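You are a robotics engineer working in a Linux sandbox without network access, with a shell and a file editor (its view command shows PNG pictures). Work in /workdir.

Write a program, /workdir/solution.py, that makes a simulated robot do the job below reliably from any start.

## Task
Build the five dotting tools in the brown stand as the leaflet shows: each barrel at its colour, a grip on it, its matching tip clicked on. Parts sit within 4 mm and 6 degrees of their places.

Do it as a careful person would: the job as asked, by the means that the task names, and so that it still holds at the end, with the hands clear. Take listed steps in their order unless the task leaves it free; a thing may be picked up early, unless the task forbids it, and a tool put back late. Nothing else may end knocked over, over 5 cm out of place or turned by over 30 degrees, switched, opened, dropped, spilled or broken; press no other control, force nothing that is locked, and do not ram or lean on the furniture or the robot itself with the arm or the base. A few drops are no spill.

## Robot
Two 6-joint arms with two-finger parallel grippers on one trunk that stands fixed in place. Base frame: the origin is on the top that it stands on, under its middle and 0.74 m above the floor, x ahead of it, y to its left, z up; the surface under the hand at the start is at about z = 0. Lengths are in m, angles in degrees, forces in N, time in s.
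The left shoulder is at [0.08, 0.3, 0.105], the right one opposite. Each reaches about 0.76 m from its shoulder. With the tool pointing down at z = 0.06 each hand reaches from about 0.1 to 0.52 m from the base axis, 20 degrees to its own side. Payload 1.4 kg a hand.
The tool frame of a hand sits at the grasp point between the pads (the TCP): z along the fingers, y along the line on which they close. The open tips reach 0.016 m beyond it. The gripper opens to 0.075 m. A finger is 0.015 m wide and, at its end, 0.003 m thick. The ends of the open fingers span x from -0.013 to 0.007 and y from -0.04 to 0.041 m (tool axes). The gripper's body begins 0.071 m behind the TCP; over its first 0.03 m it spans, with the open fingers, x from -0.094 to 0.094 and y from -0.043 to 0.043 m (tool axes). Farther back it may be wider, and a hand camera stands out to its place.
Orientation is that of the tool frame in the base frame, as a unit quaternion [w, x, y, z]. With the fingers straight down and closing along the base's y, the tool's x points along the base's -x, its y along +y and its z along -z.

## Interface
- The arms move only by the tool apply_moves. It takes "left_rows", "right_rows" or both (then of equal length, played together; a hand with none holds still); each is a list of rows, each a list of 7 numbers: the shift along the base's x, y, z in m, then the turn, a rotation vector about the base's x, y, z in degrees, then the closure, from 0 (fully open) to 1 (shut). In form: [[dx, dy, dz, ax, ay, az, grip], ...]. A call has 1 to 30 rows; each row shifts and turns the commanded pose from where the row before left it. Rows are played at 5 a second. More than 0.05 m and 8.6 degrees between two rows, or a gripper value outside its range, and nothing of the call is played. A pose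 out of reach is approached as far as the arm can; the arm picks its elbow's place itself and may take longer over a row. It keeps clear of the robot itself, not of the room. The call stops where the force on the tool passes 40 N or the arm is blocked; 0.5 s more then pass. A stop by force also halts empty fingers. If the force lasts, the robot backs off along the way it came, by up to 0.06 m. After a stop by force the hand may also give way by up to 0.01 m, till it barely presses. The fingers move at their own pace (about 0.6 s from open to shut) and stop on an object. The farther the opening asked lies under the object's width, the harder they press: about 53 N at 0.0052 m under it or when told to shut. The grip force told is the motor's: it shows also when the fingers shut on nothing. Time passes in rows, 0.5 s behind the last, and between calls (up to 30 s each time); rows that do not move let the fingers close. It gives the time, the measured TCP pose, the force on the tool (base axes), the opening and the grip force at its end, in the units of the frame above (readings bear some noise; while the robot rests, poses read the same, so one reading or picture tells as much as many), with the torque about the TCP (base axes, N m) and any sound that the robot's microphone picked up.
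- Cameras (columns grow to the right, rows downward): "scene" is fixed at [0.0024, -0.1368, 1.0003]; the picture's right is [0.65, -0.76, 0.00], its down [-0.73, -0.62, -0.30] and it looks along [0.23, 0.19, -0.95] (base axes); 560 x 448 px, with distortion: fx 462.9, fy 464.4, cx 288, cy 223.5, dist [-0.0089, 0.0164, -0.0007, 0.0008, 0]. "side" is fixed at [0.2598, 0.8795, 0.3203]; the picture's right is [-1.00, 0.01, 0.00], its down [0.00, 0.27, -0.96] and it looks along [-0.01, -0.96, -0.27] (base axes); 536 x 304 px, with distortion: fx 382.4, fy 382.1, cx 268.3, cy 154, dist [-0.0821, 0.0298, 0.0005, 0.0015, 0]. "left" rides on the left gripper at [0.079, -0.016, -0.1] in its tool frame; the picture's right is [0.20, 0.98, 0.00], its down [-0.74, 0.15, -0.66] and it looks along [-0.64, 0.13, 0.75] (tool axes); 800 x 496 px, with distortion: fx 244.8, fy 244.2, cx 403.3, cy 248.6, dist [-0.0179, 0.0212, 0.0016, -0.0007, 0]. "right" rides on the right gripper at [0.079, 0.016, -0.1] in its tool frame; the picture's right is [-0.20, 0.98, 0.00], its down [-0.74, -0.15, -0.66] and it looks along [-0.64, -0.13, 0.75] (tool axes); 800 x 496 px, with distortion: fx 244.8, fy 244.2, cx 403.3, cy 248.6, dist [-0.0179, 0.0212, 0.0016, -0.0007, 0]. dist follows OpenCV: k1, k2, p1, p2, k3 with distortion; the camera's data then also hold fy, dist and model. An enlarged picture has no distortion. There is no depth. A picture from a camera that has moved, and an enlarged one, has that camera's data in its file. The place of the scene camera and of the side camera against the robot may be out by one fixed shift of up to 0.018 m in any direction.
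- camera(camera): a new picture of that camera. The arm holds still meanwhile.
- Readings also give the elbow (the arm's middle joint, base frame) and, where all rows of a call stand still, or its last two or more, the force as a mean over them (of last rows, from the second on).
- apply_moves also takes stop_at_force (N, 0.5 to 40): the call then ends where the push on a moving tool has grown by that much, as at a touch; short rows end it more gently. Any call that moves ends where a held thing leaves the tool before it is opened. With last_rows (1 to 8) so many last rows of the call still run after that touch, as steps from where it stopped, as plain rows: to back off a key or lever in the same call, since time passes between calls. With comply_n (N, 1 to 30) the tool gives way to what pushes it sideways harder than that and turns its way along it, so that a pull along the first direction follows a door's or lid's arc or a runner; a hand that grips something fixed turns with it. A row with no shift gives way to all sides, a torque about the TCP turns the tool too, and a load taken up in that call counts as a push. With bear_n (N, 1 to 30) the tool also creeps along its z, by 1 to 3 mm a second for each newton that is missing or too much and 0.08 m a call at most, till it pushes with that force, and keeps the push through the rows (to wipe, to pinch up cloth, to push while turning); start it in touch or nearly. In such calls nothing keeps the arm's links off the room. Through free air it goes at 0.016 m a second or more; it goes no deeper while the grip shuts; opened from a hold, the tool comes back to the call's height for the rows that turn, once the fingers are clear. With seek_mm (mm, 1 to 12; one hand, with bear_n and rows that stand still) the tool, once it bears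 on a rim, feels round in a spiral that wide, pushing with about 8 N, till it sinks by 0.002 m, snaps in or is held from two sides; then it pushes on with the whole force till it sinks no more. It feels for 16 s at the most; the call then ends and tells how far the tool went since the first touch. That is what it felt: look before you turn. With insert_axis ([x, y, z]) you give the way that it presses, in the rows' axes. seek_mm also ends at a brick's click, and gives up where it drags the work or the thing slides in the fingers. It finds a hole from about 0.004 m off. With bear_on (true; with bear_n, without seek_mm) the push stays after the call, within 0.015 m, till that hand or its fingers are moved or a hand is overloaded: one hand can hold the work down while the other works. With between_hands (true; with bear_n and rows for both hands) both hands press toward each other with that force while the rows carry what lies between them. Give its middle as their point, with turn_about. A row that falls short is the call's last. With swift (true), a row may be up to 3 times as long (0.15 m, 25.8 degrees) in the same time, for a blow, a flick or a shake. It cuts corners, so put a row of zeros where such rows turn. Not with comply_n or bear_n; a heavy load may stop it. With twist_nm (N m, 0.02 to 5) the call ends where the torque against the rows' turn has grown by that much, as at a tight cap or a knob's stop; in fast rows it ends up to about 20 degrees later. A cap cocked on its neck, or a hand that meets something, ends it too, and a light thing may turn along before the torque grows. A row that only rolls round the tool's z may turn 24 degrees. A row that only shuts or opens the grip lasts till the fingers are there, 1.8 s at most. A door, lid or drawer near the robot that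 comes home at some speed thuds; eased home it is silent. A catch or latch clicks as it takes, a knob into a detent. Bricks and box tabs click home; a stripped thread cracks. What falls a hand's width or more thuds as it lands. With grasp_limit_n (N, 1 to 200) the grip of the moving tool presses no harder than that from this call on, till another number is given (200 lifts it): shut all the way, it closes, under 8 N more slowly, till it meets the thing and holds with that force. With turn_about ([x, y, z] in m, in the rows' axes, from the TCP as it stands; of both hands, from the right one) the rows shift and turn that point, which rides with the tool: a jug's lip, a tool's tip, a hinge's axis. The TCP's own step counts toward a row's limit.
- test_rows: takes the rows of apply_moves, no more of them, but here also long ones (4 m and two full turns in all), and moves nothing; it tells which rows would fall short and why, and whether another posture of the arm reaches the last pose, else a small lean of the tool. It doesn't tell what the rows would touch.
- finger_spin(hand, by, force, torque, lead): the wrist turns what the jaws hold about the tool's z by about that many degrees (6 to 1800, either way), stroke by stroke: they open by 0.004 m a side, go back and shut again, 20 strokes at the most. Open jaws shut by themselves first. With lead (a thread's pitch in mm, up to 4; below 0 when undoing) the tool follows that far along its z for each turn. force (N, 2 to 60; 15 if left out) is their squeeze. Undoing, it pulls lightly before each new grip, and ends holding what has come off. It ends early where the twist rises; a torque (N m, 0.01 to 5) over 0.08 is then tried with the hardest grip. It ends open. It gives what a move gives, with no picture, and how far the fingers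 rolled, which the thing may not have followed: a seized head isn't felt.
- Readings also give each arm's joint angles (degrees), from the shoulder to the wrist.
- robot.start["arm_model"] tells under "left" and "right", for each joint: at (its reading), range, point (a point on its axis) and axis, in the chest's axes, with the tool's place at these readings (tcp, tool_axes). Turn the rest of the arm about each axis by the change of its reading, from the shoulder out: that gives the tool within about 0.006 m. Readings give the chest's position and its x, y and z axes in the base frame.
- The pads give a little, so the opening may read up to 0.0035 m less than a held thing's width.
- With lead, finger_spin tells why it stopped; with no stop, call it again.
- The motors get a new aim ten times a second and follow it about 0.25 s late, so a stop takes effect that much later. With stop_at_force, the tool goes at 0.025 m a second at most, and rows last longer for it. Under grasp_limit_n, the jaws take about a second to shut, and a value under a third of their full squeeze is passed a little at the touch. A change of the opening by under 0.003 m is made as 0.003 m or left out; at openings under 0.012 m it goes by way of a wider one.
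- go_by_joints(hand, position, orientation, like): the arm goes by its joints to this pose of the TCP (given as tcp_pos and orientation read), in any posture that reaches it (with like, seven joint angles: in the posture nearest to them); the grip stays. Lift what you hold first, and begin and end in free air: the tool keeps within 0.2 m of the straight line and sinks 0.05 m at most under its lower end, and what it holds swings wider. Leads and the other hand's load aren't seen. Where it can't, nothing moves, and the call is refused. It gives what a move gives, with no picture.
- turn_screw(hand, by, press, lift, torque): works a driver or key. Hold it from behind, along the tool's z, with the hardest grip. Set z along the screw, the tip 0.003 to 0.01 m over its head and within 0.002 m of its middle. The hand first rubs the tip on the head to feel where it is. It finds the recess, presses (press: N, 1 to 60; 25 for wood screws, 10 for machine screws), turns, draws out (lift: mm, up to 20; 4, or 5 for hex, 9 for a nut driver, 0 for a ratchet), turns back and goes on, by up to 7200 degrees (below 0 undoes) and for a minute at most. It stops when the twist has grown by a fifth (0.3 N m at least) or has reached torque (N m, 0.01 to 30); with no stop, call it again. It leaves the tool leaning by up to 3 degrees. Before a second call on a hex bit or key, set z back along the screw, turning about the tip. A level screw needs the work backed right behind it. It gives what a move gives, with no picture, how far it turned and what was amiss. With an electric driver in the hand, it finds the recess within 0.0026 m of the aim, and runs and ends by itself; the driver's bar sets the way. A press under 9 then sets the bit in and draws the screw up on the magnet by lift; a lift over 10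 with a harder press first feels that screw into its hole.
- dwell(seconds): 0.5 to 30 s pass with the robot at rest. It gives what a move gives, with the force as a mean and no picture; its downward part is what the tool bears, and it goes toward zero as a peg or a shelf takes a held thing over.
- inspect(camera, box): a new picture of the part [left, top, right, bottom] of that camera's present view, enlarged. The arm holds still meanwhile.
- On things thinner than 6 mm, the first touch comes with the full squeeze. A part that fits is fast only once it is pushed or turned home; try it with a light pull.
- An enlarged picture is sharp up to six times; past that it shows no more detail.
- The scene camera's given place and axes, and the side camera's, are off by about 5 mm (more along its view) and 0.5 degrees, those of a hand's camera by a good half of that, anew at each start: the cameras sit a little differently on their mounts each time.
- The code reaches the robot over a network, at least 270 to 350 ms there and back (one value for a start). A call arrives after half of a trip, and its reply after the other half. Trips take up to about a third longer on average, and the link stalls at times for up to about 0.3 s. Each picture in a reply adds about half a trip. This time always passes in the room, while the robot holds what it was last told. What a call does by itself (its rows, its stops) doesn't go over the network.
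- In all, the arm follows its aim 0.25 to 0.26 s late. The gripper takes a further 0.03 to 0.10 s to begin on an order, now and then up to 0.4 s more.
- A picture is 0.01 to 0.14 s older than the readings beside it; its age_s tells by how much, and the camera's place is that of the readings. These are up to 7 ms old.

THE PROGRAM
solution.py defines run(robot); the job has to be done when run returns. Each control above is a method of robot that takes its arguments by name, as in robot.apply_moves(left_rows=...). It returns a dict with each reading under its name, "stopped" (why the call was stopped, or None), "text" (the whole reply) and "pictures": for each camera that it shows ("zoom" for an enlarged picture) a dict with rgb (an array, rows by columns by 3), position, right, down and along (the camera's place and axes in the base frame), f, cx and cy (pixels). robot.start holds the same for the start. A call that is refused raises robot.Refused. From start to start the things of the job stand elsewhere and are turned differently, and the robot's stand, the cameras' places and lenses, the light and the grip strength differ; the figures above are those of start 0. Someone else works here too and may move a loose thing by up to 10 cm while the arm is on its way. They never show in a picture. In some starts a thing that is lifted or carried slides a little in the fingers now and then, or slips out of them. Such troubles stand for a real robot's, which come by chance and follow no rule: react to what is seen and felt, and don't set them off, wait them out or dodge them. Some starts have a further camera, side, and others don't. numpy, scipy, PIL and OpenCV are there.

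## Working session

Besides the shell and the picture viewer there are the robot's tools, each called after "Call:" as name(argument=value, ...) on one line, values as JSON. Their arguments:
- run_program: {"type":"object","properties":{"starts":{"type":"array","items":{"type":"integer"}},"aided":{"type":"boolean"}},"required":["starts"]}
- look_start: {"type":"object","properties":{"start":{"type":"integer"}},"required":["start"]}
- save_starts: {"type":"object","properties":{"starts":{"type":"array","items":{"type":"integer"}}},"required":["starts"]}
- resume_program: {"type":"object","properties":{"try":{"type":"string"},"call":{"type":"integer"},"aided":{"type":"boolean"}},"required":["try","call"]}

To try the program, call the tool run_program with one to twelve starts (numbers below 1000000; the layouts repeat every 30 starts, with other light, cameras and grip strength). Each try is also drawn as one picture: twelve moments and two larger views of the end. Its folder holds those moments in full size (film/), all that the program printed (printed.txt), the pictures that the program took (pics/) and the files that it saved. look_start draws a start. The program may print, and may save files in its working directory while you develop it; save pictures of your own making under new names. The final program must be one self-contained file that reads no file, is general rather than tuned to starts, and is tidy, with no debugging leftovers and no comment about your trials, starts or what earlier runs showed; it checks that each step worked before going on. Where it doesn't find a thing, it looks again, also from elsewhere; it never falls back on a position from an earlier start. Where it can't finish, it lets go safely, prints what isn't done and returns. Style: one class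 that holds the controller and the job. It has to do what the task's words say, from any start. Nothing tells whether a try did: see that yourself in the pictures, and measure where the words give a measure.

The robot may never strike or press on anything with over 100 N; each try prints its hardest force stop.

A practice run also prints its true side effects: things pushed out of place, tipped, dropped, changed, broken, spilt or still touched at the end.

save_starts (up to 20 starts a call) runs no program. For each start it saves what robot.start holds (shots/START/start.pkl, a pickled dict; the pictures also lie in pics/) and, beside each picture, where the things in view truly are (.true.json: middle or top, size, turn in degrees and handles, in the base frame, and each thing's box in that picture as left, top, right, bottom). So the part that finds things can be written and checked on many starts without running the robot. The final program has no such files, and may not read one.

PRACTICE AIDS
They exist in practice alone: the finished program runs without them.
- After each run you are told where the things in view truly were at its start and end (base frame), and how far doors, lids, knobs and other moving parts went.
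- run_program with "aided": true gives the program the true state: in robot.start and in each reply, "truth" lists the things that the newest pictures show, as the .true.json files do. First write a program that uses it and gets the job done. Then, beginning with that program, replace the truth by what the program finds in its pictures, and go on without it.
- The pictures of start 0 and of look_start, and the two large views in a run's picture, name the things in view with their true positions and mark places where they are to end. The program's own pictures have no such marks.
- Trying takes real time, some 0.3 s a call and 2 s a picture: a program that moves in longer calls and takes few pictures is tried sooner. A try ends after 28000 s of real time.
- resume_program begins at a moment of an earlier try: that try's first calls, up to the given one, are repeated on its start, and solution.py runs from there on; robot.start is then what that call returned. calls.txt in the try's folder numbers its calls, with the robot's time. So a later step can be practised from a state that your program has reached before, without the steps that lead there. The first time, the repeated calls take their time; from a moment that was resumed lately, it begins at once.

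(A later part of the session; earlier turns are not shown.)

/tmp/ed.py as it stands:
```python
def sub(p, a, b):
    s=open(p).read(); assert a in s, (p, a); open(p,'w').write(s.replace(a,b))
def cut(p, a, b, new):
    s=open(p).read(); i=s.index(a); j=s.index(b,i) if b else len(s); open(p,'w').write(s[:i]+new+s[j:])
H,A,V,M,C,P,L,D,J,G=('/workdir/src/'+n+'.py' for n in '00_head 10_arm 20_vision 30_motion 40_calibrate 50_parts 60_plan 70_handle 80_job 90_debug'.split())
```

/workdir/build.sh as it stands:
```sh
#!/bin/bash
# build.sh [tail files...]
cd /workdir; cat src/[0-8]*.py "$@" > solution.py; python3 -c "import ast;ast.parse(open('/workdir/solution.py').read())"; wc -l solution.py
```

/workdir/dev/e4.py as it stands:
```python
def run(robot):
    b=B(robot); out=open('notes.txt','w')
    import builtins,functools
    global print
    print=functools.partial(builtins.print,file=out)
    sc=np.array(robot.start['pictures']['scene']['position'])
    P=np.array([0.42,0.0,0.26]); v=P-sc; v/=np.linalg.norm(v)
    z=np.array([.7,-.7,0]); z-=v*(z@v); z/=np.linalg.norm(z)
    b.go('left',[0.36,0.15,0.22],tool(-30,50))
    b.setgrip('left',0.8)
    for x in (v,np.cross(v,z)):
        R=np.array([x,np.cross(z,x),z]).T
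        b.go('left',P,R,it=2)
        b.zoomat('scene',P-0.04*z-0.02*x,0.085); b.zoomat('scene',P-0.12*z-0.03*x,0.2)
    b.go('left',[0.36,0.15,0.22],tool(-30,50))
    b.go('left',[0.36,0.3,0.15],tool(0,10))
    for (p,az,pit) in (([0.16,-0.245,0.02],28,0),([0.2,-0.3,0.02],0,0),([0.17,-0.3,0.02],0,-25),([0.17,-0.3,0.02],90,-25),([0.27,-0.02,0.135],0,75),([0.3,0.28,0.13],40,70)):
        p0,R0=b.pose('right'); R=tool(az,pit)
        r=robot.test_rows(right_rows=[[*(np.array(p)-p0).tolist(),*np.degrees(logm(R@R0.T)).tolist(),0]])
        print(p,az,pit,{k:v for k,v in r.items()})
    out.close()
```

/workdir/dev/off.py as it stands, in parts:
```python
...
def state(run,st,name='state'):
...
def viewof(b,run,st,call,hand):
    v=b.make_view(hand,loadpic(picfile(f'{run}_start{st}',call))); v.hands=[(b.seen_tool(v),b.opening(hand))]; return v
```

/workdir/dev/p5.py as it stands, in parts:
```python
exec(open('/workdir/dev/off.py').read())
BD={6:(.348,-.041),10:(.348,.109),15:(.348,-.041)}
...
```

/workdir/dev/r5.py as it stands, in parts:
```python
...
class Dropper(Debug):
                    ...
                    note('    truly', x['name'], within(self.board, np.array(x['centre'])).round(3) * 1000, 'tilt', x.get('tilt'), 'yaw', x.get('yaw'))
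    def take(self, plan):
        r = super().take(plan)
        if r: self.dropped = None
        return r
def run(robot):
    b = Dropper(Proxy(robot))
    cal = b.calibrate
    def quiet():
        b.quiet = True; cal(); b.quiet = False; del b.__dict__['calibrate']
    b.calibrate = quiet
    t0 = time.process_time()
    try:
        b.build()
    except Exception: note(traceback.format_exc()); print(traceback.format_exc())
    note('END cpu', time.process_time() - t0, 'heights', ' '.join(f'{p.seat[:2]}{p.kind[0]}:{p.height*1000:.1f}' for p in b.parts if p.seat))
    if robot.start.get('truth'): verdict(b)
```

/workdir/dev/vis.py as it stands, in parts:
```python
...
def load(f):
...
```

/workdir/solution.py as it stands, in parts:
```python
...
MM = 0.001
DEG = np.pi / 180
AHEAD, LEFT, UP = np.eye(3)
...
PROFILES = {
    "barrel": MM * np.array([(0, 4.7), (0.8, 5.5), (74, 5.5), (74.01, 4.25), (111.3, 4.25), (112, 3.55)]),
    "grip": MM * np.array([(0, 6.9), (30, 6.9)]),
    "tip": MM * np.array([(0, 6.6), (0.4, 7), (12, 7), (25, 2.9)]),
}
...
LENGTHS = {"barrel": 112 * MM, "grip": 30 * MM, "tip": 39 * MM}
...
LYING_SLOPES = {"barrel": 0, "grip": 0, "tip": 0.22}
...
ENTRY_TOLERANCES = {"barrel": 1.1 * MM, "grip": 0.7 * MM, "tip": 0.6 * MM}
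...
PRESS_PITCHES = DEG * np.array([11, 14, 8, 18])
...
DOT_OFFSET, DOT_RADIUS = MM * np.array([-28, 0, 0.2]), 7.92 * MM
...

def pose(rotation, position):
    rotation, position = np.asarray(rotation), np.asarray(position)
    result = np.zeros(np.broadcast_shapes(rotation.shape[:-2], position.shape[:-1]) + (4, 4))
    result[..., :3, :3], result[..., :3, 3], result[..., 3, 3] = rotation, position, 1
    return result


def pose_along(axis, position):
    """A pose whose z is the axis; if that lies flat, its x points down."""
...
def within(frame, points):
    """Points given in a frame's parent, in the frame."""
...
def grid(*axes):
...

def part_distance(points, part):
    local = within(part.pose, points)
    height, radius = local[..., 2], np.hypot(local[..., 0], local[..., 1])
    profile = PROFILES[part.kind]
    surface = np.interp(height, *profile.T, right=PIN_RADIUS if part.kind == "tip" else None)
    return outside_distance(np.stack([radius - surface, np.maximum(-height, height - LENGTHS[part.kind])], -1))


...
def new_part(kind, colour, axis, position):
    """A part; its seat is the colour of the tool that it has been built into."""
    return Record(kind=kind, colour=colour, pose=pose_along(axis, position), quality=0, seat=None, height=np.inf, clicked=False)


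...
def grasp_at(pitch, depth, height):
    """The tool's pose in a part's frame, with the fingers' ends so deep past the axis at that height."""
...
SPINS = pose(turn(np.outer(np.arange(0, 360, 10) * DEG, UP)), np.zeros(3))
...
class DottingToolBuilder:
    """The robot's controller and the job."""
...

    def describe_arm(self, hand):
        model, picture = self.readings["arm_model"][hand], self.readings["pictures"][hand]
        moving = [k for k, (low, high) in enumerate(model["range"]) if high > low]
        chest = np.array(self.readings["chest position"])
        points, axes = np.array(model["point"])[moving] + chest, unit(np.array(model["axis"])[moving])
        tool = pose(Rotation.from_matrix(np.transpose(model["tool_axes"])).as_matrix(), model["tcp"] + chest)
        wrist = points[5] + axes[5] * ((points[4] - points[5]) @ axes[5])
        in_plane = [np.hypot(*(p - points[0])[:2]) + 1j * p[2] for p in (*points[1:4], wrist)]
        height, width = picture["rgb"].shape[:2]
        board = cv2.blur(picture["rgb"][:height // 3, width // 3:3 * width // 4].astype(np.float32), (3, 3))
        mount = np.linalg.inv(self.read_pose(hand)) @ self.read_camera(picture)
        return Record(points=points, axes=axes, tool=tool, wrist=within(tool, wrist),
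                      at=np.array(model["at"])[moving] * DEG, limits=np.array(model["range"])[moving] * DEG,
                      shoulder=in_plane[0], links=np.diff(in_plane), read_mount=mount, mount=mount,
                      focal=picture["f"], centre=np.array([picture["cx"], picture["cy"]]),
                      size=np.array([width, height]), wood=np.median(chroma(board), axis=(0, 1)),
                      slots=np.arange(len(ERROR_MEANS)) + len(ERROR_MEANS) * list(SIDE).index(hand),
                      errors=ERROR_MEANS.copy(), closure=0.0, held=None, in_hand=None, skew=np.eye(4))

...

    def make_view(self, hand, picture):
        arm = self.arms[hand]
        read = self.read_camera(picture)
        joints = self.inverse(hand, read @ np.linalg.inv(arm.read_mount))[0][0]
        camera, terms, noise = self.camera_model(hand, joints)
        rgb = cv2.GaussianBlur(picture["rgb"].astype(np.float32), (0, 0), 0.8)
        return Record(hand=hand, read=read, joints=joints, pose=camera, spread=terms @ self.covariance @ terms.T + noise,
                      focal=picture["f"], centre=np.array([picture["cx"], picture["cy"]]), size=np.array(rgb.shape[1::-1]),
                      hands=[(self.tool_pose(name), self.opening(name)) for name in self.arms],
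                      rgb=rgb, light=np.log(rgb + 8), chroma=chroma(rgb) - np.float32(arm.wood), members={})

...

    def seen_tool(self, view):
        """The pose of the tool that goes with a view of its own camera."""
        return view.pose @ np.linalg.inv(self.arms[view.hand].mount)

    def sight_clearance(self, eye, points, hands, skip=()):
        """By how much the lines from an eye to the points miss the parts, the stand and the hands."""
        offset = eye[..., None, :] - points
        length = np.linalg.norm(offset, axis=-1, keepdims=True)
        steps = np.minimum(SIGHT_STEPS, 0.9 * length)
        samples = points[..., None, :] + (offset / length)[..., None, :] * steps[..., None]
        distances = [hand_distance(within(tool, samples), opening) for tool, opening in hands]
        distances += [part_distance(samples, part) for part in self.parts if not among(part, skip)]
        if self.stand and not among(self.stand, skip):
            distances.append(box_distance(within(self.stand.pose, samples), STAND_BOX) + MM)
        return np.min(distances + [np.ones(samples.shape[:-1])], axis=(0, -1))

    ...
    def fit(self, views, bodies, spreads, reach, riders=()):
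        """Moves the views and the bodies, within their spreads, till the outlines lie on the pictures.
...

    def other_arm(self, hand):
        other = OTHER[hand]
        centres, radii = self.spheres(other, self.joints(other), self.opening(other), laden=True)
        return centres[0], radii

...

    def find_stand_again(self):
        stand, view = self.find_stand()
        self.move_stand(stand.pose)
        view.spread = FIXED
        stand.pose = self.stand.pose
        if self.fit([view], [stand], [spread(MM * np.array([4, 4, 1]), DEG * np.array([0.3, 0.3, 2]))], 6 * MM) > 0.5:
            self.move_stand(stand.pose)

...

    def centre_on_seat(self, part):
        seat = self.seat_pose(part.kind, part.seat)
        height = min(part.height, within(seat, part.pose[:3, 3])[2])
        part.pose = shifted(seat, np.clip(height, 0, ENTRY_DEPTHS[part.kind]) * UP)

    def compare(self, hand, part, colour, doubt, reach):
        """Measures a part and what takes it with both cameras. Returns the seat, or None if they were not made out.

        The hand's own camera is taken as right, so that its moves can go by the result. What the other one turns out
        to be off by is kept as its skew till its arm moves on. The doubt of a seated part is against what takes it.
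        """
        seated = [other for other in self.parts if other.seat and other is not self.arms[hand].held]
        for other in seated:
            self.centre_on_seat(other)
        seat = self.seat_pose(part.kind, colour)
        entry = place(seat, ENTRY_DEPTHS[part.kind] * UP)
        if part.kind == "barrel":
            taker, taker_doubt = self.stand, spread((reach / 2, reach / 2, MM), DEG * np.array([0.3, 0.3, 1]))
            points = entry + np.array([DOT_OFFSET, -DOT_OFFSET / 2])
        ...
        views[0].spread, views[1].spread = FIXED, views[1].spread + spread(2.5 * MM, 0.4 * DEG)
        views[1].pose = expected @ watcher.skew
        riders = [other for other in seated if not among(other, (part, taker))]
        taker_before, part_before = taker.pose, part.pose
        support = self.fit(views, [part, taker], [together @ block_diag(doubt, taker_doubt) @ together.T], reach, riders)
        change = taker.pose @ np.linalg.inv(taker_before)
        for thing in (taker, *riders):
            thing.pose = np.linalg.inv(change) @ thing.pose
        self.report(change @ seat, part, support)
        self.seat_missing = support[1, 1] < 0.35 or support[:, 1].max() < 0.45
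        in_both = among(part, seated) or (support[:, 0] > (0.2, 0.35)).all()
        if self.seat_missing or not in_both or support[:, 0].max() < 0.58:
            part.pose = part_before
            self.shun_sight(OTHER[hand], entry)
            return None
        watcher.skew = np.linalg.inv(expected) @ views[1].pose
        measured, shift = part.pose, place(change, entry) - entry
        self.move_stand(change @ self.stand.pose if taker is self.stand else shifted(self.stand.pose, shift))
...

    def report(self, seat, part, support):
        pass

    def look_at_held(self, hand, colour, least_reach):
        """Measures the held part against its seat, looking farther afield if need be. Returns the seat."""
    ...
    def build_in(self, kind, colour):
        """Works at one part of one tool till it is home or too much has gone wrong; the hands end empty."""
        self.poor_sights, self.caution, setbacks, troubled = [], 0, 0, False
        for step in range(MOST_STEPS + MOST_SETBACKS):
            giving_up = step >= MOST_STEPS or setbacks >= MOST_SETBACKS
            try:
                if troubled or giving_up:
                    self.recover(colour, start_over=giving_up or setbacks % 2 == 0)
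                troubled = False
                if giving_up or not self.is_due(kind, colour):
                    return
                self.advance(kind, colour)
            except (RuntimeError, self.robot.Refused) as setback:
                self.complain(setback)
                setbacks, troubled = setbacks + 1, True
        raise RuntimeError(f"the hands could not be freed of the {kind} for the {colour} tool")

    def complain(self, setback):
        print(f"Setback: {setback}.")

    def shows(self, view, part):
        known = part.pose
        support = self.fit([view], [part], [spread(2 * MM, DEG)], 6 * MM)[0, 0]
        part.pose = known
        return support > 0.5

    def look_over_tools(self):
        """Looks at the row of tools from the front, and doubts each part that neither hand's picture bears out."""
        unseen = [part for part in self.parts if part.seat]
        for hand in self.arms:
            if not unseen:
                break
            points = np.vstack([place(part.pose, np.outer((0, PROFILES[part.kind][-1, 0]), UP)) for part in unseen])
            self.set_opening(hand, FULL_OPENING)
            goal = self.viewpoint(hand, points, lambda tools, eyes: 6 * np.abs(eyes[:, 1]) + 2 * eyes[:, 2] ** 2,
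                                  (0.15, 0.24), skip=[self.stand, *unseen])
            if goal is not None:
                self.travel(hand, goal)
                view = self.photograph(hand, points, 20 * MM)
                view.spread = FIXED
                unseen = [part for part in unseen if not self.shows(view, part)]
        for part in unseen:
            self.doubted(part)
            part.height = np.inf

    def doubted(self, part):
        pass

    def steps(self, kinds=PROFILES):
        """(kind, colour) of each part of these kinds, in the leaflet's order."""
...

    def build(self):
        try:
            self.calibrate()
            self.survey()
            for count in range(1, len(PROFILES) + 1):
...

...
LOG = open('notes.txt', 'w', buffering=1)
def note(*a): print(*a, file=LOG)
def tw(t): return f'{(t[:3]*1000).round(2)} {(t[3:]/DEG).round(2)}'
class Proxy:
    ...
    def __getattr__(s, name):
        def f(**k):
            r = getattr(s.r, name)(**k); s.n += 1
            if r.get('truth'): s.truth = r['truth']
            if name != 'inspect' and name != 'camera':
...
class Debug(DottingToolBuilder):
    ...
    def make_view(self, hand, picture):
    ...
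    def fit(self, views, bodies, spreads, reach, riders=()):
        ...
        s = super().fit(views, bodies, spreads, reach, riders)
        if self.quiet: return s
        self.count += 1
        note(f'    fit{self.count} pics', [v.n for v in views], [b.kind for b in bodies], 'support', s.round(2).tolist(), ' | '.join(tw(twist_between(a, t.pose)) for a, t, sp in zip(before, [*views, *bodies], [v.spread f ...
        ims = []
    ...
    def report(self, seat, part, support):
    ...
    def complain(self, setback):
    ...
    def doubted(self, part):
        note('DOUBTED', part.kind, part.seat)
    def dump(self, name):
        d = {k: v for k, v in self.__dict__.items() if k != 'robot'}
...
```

View /workdir/runs/028_start47/film.png

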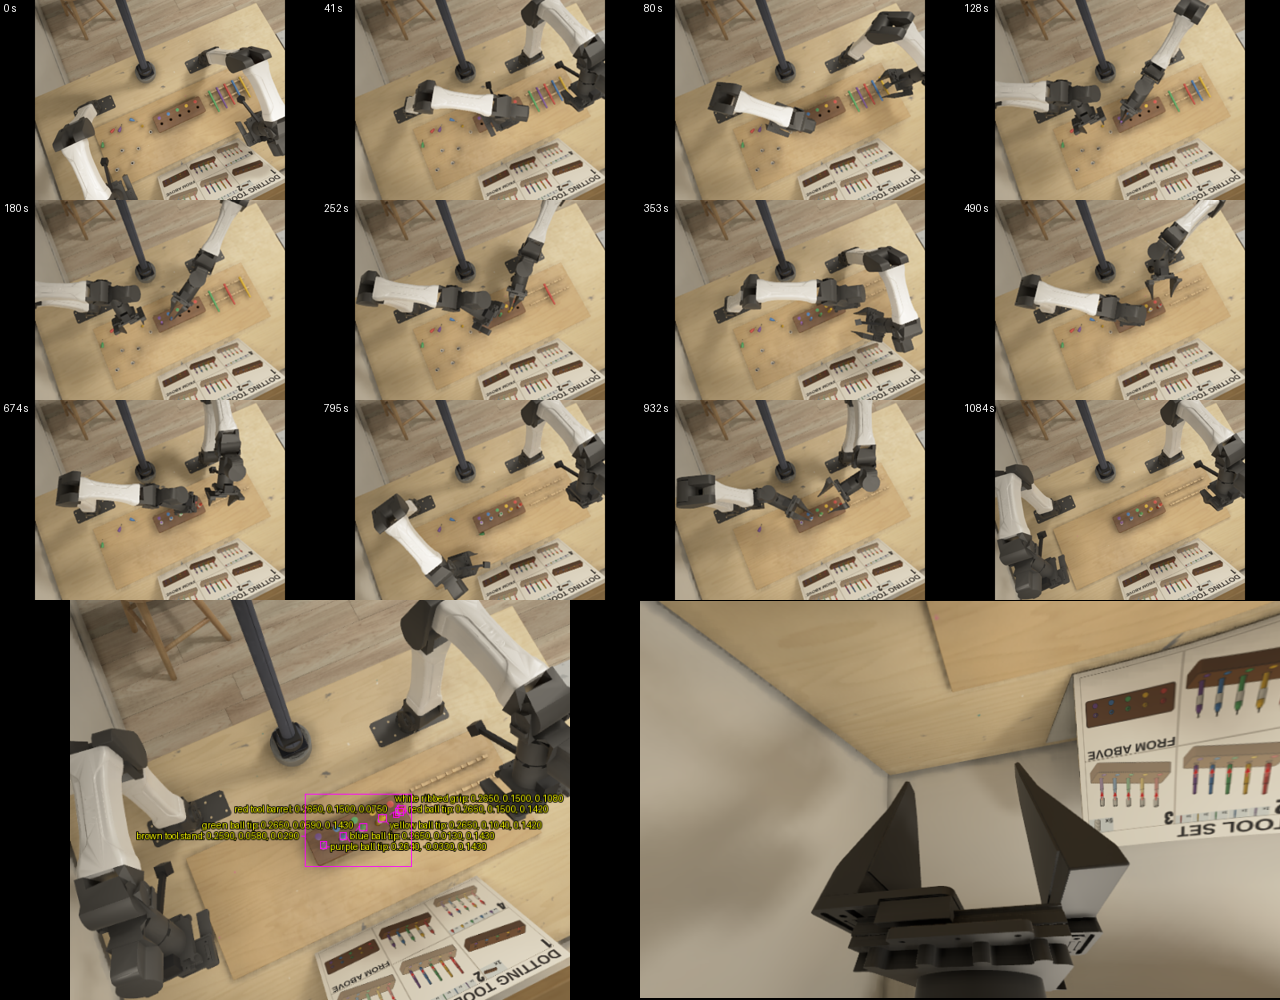

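```bash
cd /workdir && cp -r src /tmp/src_bak10 && cat > /tmp/e6.py <<'E'
exec(open('/tmp/ed.py').read())
sub(D,"        self.report(change @ seat, part, support)\n","")
sub(D,"    def report(self, seat, part, support):\n        pass\n\n","")
sub(J,"            self.doubted(part)\n","")
sub(J,"    def doubted(self, part):\n        pass\n\n","")
sub(J,"                self.complain(setback)\n",'                print(f"Setback: {setback}.")\n')
cut(J,"    def complain(self","    def shows(","")
cut(G,"    def report(self","    def take(self",'''    def compare(self, hand, part, colour, doubt, reach):
        seat = super().compare(hand, part, colour, doubt, reach)
        if seat is None: note('  >> not made out')
        else: note('  >> off', within(seat, part.pose[:3, 3]) * 1000, 'tilt', (part.pose[:3, 2] @ seat[:3, :3])[:2] / DEG, 'seat', seat[:3, 3] * 1000, seat[:2, 2] / DEG, 'sup', self.sup.round(2).tolist(), 'sd', np.sqrt(np.diag(part.doubt))[:3] * 1000)
        return seat
''')
sub(G,"        if self.quiet: return s\n","        self.sup = s\n        if self.quiet: return s\n")
cut(G,"    def complain(self","    def dump(",'''    def look_over_tools(self):
        before = [p.height for p in self.parts]; super().look_over_tools()
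        for p, h in zip(self.parts, before):
            if p.height != h: note('DOUBTED', p.kind, p.seat)
''')
sub(G,"def note(*a): print(*a, file=LOG)\n","import builtins\nCALL = [0]\ndef note(*a): builtins.print(*a, file=LOG)\ndef print(*a): builtins.print(*a); note('SETBACK', CALL[0], *a)\n")
sub(G,"s.n += 1\n","s.n += 1; CALL[0] = s.n\n")
open('/workdir/dev/final.py','w').write('\n\ndef run(robot):\n    DottingToolBuilder(robot).build()\n')
E
python3 /tmp/e6.py; ./build.sh dev/final.py; awk 'length>120{print FILENAME":"FNR": "$0}' src/[0-8]*.py; python3 -m pyflakes solution.py 2>&1 | head; python3 - <<'E'
import ast,re
s=open('/workdir/solution.py').read(); t=ast.parse(s)
names=[n.name for n in ast.walk(t) if isinstance(n,ast.FunctionDef)]+[x.id for n in t.body if isinstance(n,ast.Assign) for tt in n.targets for x in ast.walk(tt) if isinstance(x,ast.Name)]
print('unused',[n for n in names if len(re.findall(r'\b'+n+r'\b',s))<2])
print('no doc',[n.name for n in ast.walk(t) if isinstance(n,ast.FunctionDef) and not ast.get_docstring(n) and n.end_lineno-n.lineno>2])
print('long',[(n.name,n.end_lineno-n.lineno) for n in ast.walk(t) if isinstance(n,ast.FunctionDef) and n.end_lineno-n.lineno>32])
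E
grep -n "complain\|report" dev/p7.py dev/r5.py dev/d7.py dev/w*.py | cut -c1-120
```

```text
1874 solution.py
src/00_head.py:240:     return Record(kind=kind, colour=colour, pose=pose_along(axis, position), quality=0, seat=None, height=np.inf, clicked=False)
src/00_head.py:283:         choices += zip(*grid([90 + LYING_SLOPES[kind] / DEG], (90, -90), [5], [LENGTHS[kind] / 2 / MM], range(-4, 5, 2)))
src/20_vision.py:22:         return Record(hand=hand, read=read, joints=joints, pose=camera, spread=terms @ self.covariance @ terms.T + noise,
src/20_vision.py:23:                       focal=picture["f"], centre=np.array([picture["cx"], picture["cy"]]), size=np.array(rgb.shape[1::-1]),
src/20_vision.py:103:         """For each edge of a body: how many pixels farther out the picture shows it, how clearly, and give or take what.
src/40_calibrate.py:28:                 return Record(kind="stand", holes=holes, pose=pose(axes, (first + last) / 2 - axes @ (DOT_OFFSET * AHEAD)))
src/50_parts.py:48:         doubt = spread(MM * np.array([8, 8, 4 if on_edge or part.kind == "barrel" else 1.2]), DEG * np.array([lean, lean, 15]))
src/50_parts.py:68:             kinds = [kind for kind in PROFILES if (kind == "grip") == (colour == "white") and (kind, colour) not in taken]
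src/60_plan.py:109:         ways = np.array([np.concatenate([upright @ SPINS @ grasp_at(pitch + 20 * DEG * out, -25 * MM * out, 30 * MM * out)
src/70_handle.py:163:         support = self.fit(views, [part, taker], [together @ block_diag(doubt, taker_doubt) @ together.T], reach, riders)
src/70_handle.py:217:             if max(np.hypot(*off[:2]) / ENTRY_TOLERANCES[part.kind], abs(off[2] - wanted) / (2 * MM), tilt / DEG) < leeway:
python3.13: No module named pyflakes
unused ['run', '__init__', 'seen_tool']
no doc ['pose', 'part_distance', '__init__', 'describe_arm', 'make_view', 'other_arm', 'set_opening', 'find_stand_again', 'centre_on_seat', 'shows', 'build']
long [('fit', 47), ('plan_path', 43), ('viewpoint', 34), ('calibrate', 33), ('detect', 35), ('take', 37), ('compare', 42)]
dev/w2.py:6:b.report=lambda seat,part,sup: print('  off',within(seat,part.pose[:3,3])*1000,'tilt',(part.pose[:3,2]@seat[
dev/w5.py:5:b.report=lambda seat,part,sup: print('  off',within(seat,part.pose[:3,3])*1000,'tilt',(part.pose[:3,2]@seat[
dev/w8.py:18:        b.report=lambda seat,part,sup: out.append('%.1f,%.1f,%.0f:%d'%(*within(seat,part.pose[:3,3])*1000,s
```

```bash
cd /workdir && cat > /tmp/e7.py <<'E'
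exec(open('/tmp/ed.py').read())
# long lines
sub(H,'''    """A part; its seat is the colour of the tool that it has been built into."""
    return Record(kind=kind, colour=colour, pose=pose_along(axis, position), quality=0, seat=None, height=np.inf, clicked=False)
''','''    """A loose part. Once built in, its seat is its tool's colour and its height is how far it is from home."""
    return Record(kind=kind, colour=colour, pose=pose_along(axis, position), quality=0,
                  seat=None, height=np.inf, clicked=False)
''')
sub(H,'''        choices += zip(*grid([90 + LYING_SLOPES[kind] / DEG], (90, -90), [5], [LENGTHS[kind] / 2 / MM], range(-4, 5, 2)))
''','''        upright, halfway = 90 + LYING_SLOPES[kind] / DEG, LENGTHS[kind] / 2 / MM
        choices += zip(*grid([upright], (90, -90), [5], [halfway], range(-4, 5, 2)))
''')
sub(H,'''def pose(rotation, position):
''','''def pose(rotation, position):
    """The poses with these rotation matrices and positions."""
''')
sub(H,'''def part_distance(points, part):
''','''def part_distance(points, part):
    """The signed distance from points to a part."""
''')
sub(A,'''    def describe_arm(self, hand):
''','''    def describe_arm(self, hand):
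        """What is known of an arm and its camera at the start, and its state."""
''')
sub(V,'''    def make_view(self, hand, picture):
''','''    def make_view(self, hand, picture):
        """A picture, with where its camera truly is as well as that is known, and where the hands are."""
''')
cut(V,"        return Record(hand=hand, read=read","                      hands=[(self",'''        return Record(hand=hand, read=read, joints=joints, pose=camera,
                      spread=terms @ self.covariance @ terms.T + noise, size=np.array(rgb.shape[1::-1]),
                      focal=picture["f"], centre=np.array([picture["cx"], picture["cy"]]),
''')
sub(V,'''"""For each edge of a body: how many pixels farther out the picture shows it, how clearly, and give or take what.
''','''"""Each edge of a body, how many pixels farther out the picture shows it, how clearly, and the search's width.
''')
cut(V,"    def seen_tool(","    def sight_clearance(","")
sub(C,'''                return Record(kind="stand", holes=holes, pose=pose(axes, (first + last) / 2 - axes @ (DOT_OFFSET * AHEAD)))
''','''                origin = (first + last) / 2 - axes @ (DOT_OFFSET * AHEAD)
                return Record(kind="stand", holes=holes, pose=pose(axes, origin))
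''')
sub(P,'''        doubt = spread(MM * np.array([8, 8, 4 if on_edge or part.kind == "barrel" else 1.2]), DEG * np.array([lean, lean, 15]))
''','''        rise = 4 if on_edge or part.kind == "barrel" else 1.2
        doubt = spread(MM * np.array([8, 8, rise]), DEG * np.array([lean, lean, 15]))
''')
sub(P,'''            kinds = [kind for kind in PROFILES if (kind == "grip") == (colour == "white") and (kind, colour) not in taken]
''','''            kinds = ["grip"] if colour == "white" else [k for k in ("barrel", "tip") if (k, colour) not in taken]
''')
sub(L,'''        ways = np.array([np.concatenate([upright @ SPINS @ grasp_at(pitch + 20 * DEG * out, -25 * MM * out, 30 * MM * out)
                                         for pitch in PRESS_PITCHES]) for out in (0, 0.3, 0.65, 1)])
''','''        backed_off = np.outer((0, 0.3, 0.65, 1), (20 * DEG, -25 * MM, 30 * MM))
        ways = np.array([np.concatenate([upright @ SPINS @ grasp_at(pitch + more, depth, height)
                                         for pitch in PRESS_PITCHES]) for more, depth, height in backed_off])
''')
sub(D,'''        support = self.fit(views, [part, taker], [together @ block_diag(doubt, taker_doubt) @ together.T], reach, riders)
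''','''        joint_doubt = together @ block_diag(doubt, taker_doubt) @ together.T
        support = self.fit(views, [part, taker], [joint_doubt], reach, riders)
''')
sub(D,'''            if max(np.hypot(*off[:2]) / ENTRY_TOLERANCES[part.kind], abs(off[2] - wanted) / (2 * MM), tilt / DEG) < leeway:
''','''            misses = np.hypot(*off[:2]) / ENTRY_TOLERANCES[part.kind], abs(off[2] - wanted) / (2 * MM), tilt / DEG
            if max(misses) < leeway:
''')
sub(M,'''    def other_arm(self, hand):
''','''    def other_arm(self, hand):
        """The centres and radii of spheres for the other arm as it stands, with its load."""
''')
sub(D,'''    def find_stand_again(self):
''','''    def find_stand_again(self):
        """Looks for the stand afresh, in case it has been moved."""
''')
sub(D,'''    def centre_on_seat(self, part):
''','''    def centre_on_seat(self, part):
        """Takes a built-in part to be upright on its seat's axis."""
''')
sub(J,'''    def shows(self, view, part):
''','''    def shows(self, view, part):
        """Whether a picture shows a part about where it is thought to be."""
''')
sub(J,'''    def build(self):
''','''    def build(self):
        """Does the whole job, stage by stage, and tells what is left undone."""
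''')
sub('/workdir/dev/off.py',"b.seen_tool(v)","v.pose@np.linalg.inv(b.arms[hand].mount)")
E
python3 /tmp/e7.py; ./build.sh dev/final.py; awk 'length>120{print FILENAME":"FNR": "$0}' solution.py; grep -n -i "start\b\|starts\|trial\|debug\|todo\|earlier\|run [0-9]" solution.py | grep '#\|"""' | cut -c1-170; grep -n "print(" solution.py | cut -c1-150; timeout 300 python3 dev/p7.py 5 17 2>&1 | tail -3
```

```text
1887 solution.py
523:        """What is known of an arm and its camera at the start, and its state."""
543:        """The covariance of an arm's errors. Its readings are zeroed on the tool's place at the start."""
1792:        """Frees the hands after a setback and looks for what went missing. To start over, lays the part down."""
1817:                print(f"Setback: {setback}.")
1868:            print(f"Stopping: {trouble}.")
1872:                print(f"Not done: the {colour} tool's {kind} is not in its place.")
1883:                print(f"The {hand} hand stays where it is: {trouble}.")
5 ['Sgreentip'] 1297 rows 30s
17 ['Sredtip'] 1281 rows 24s
```

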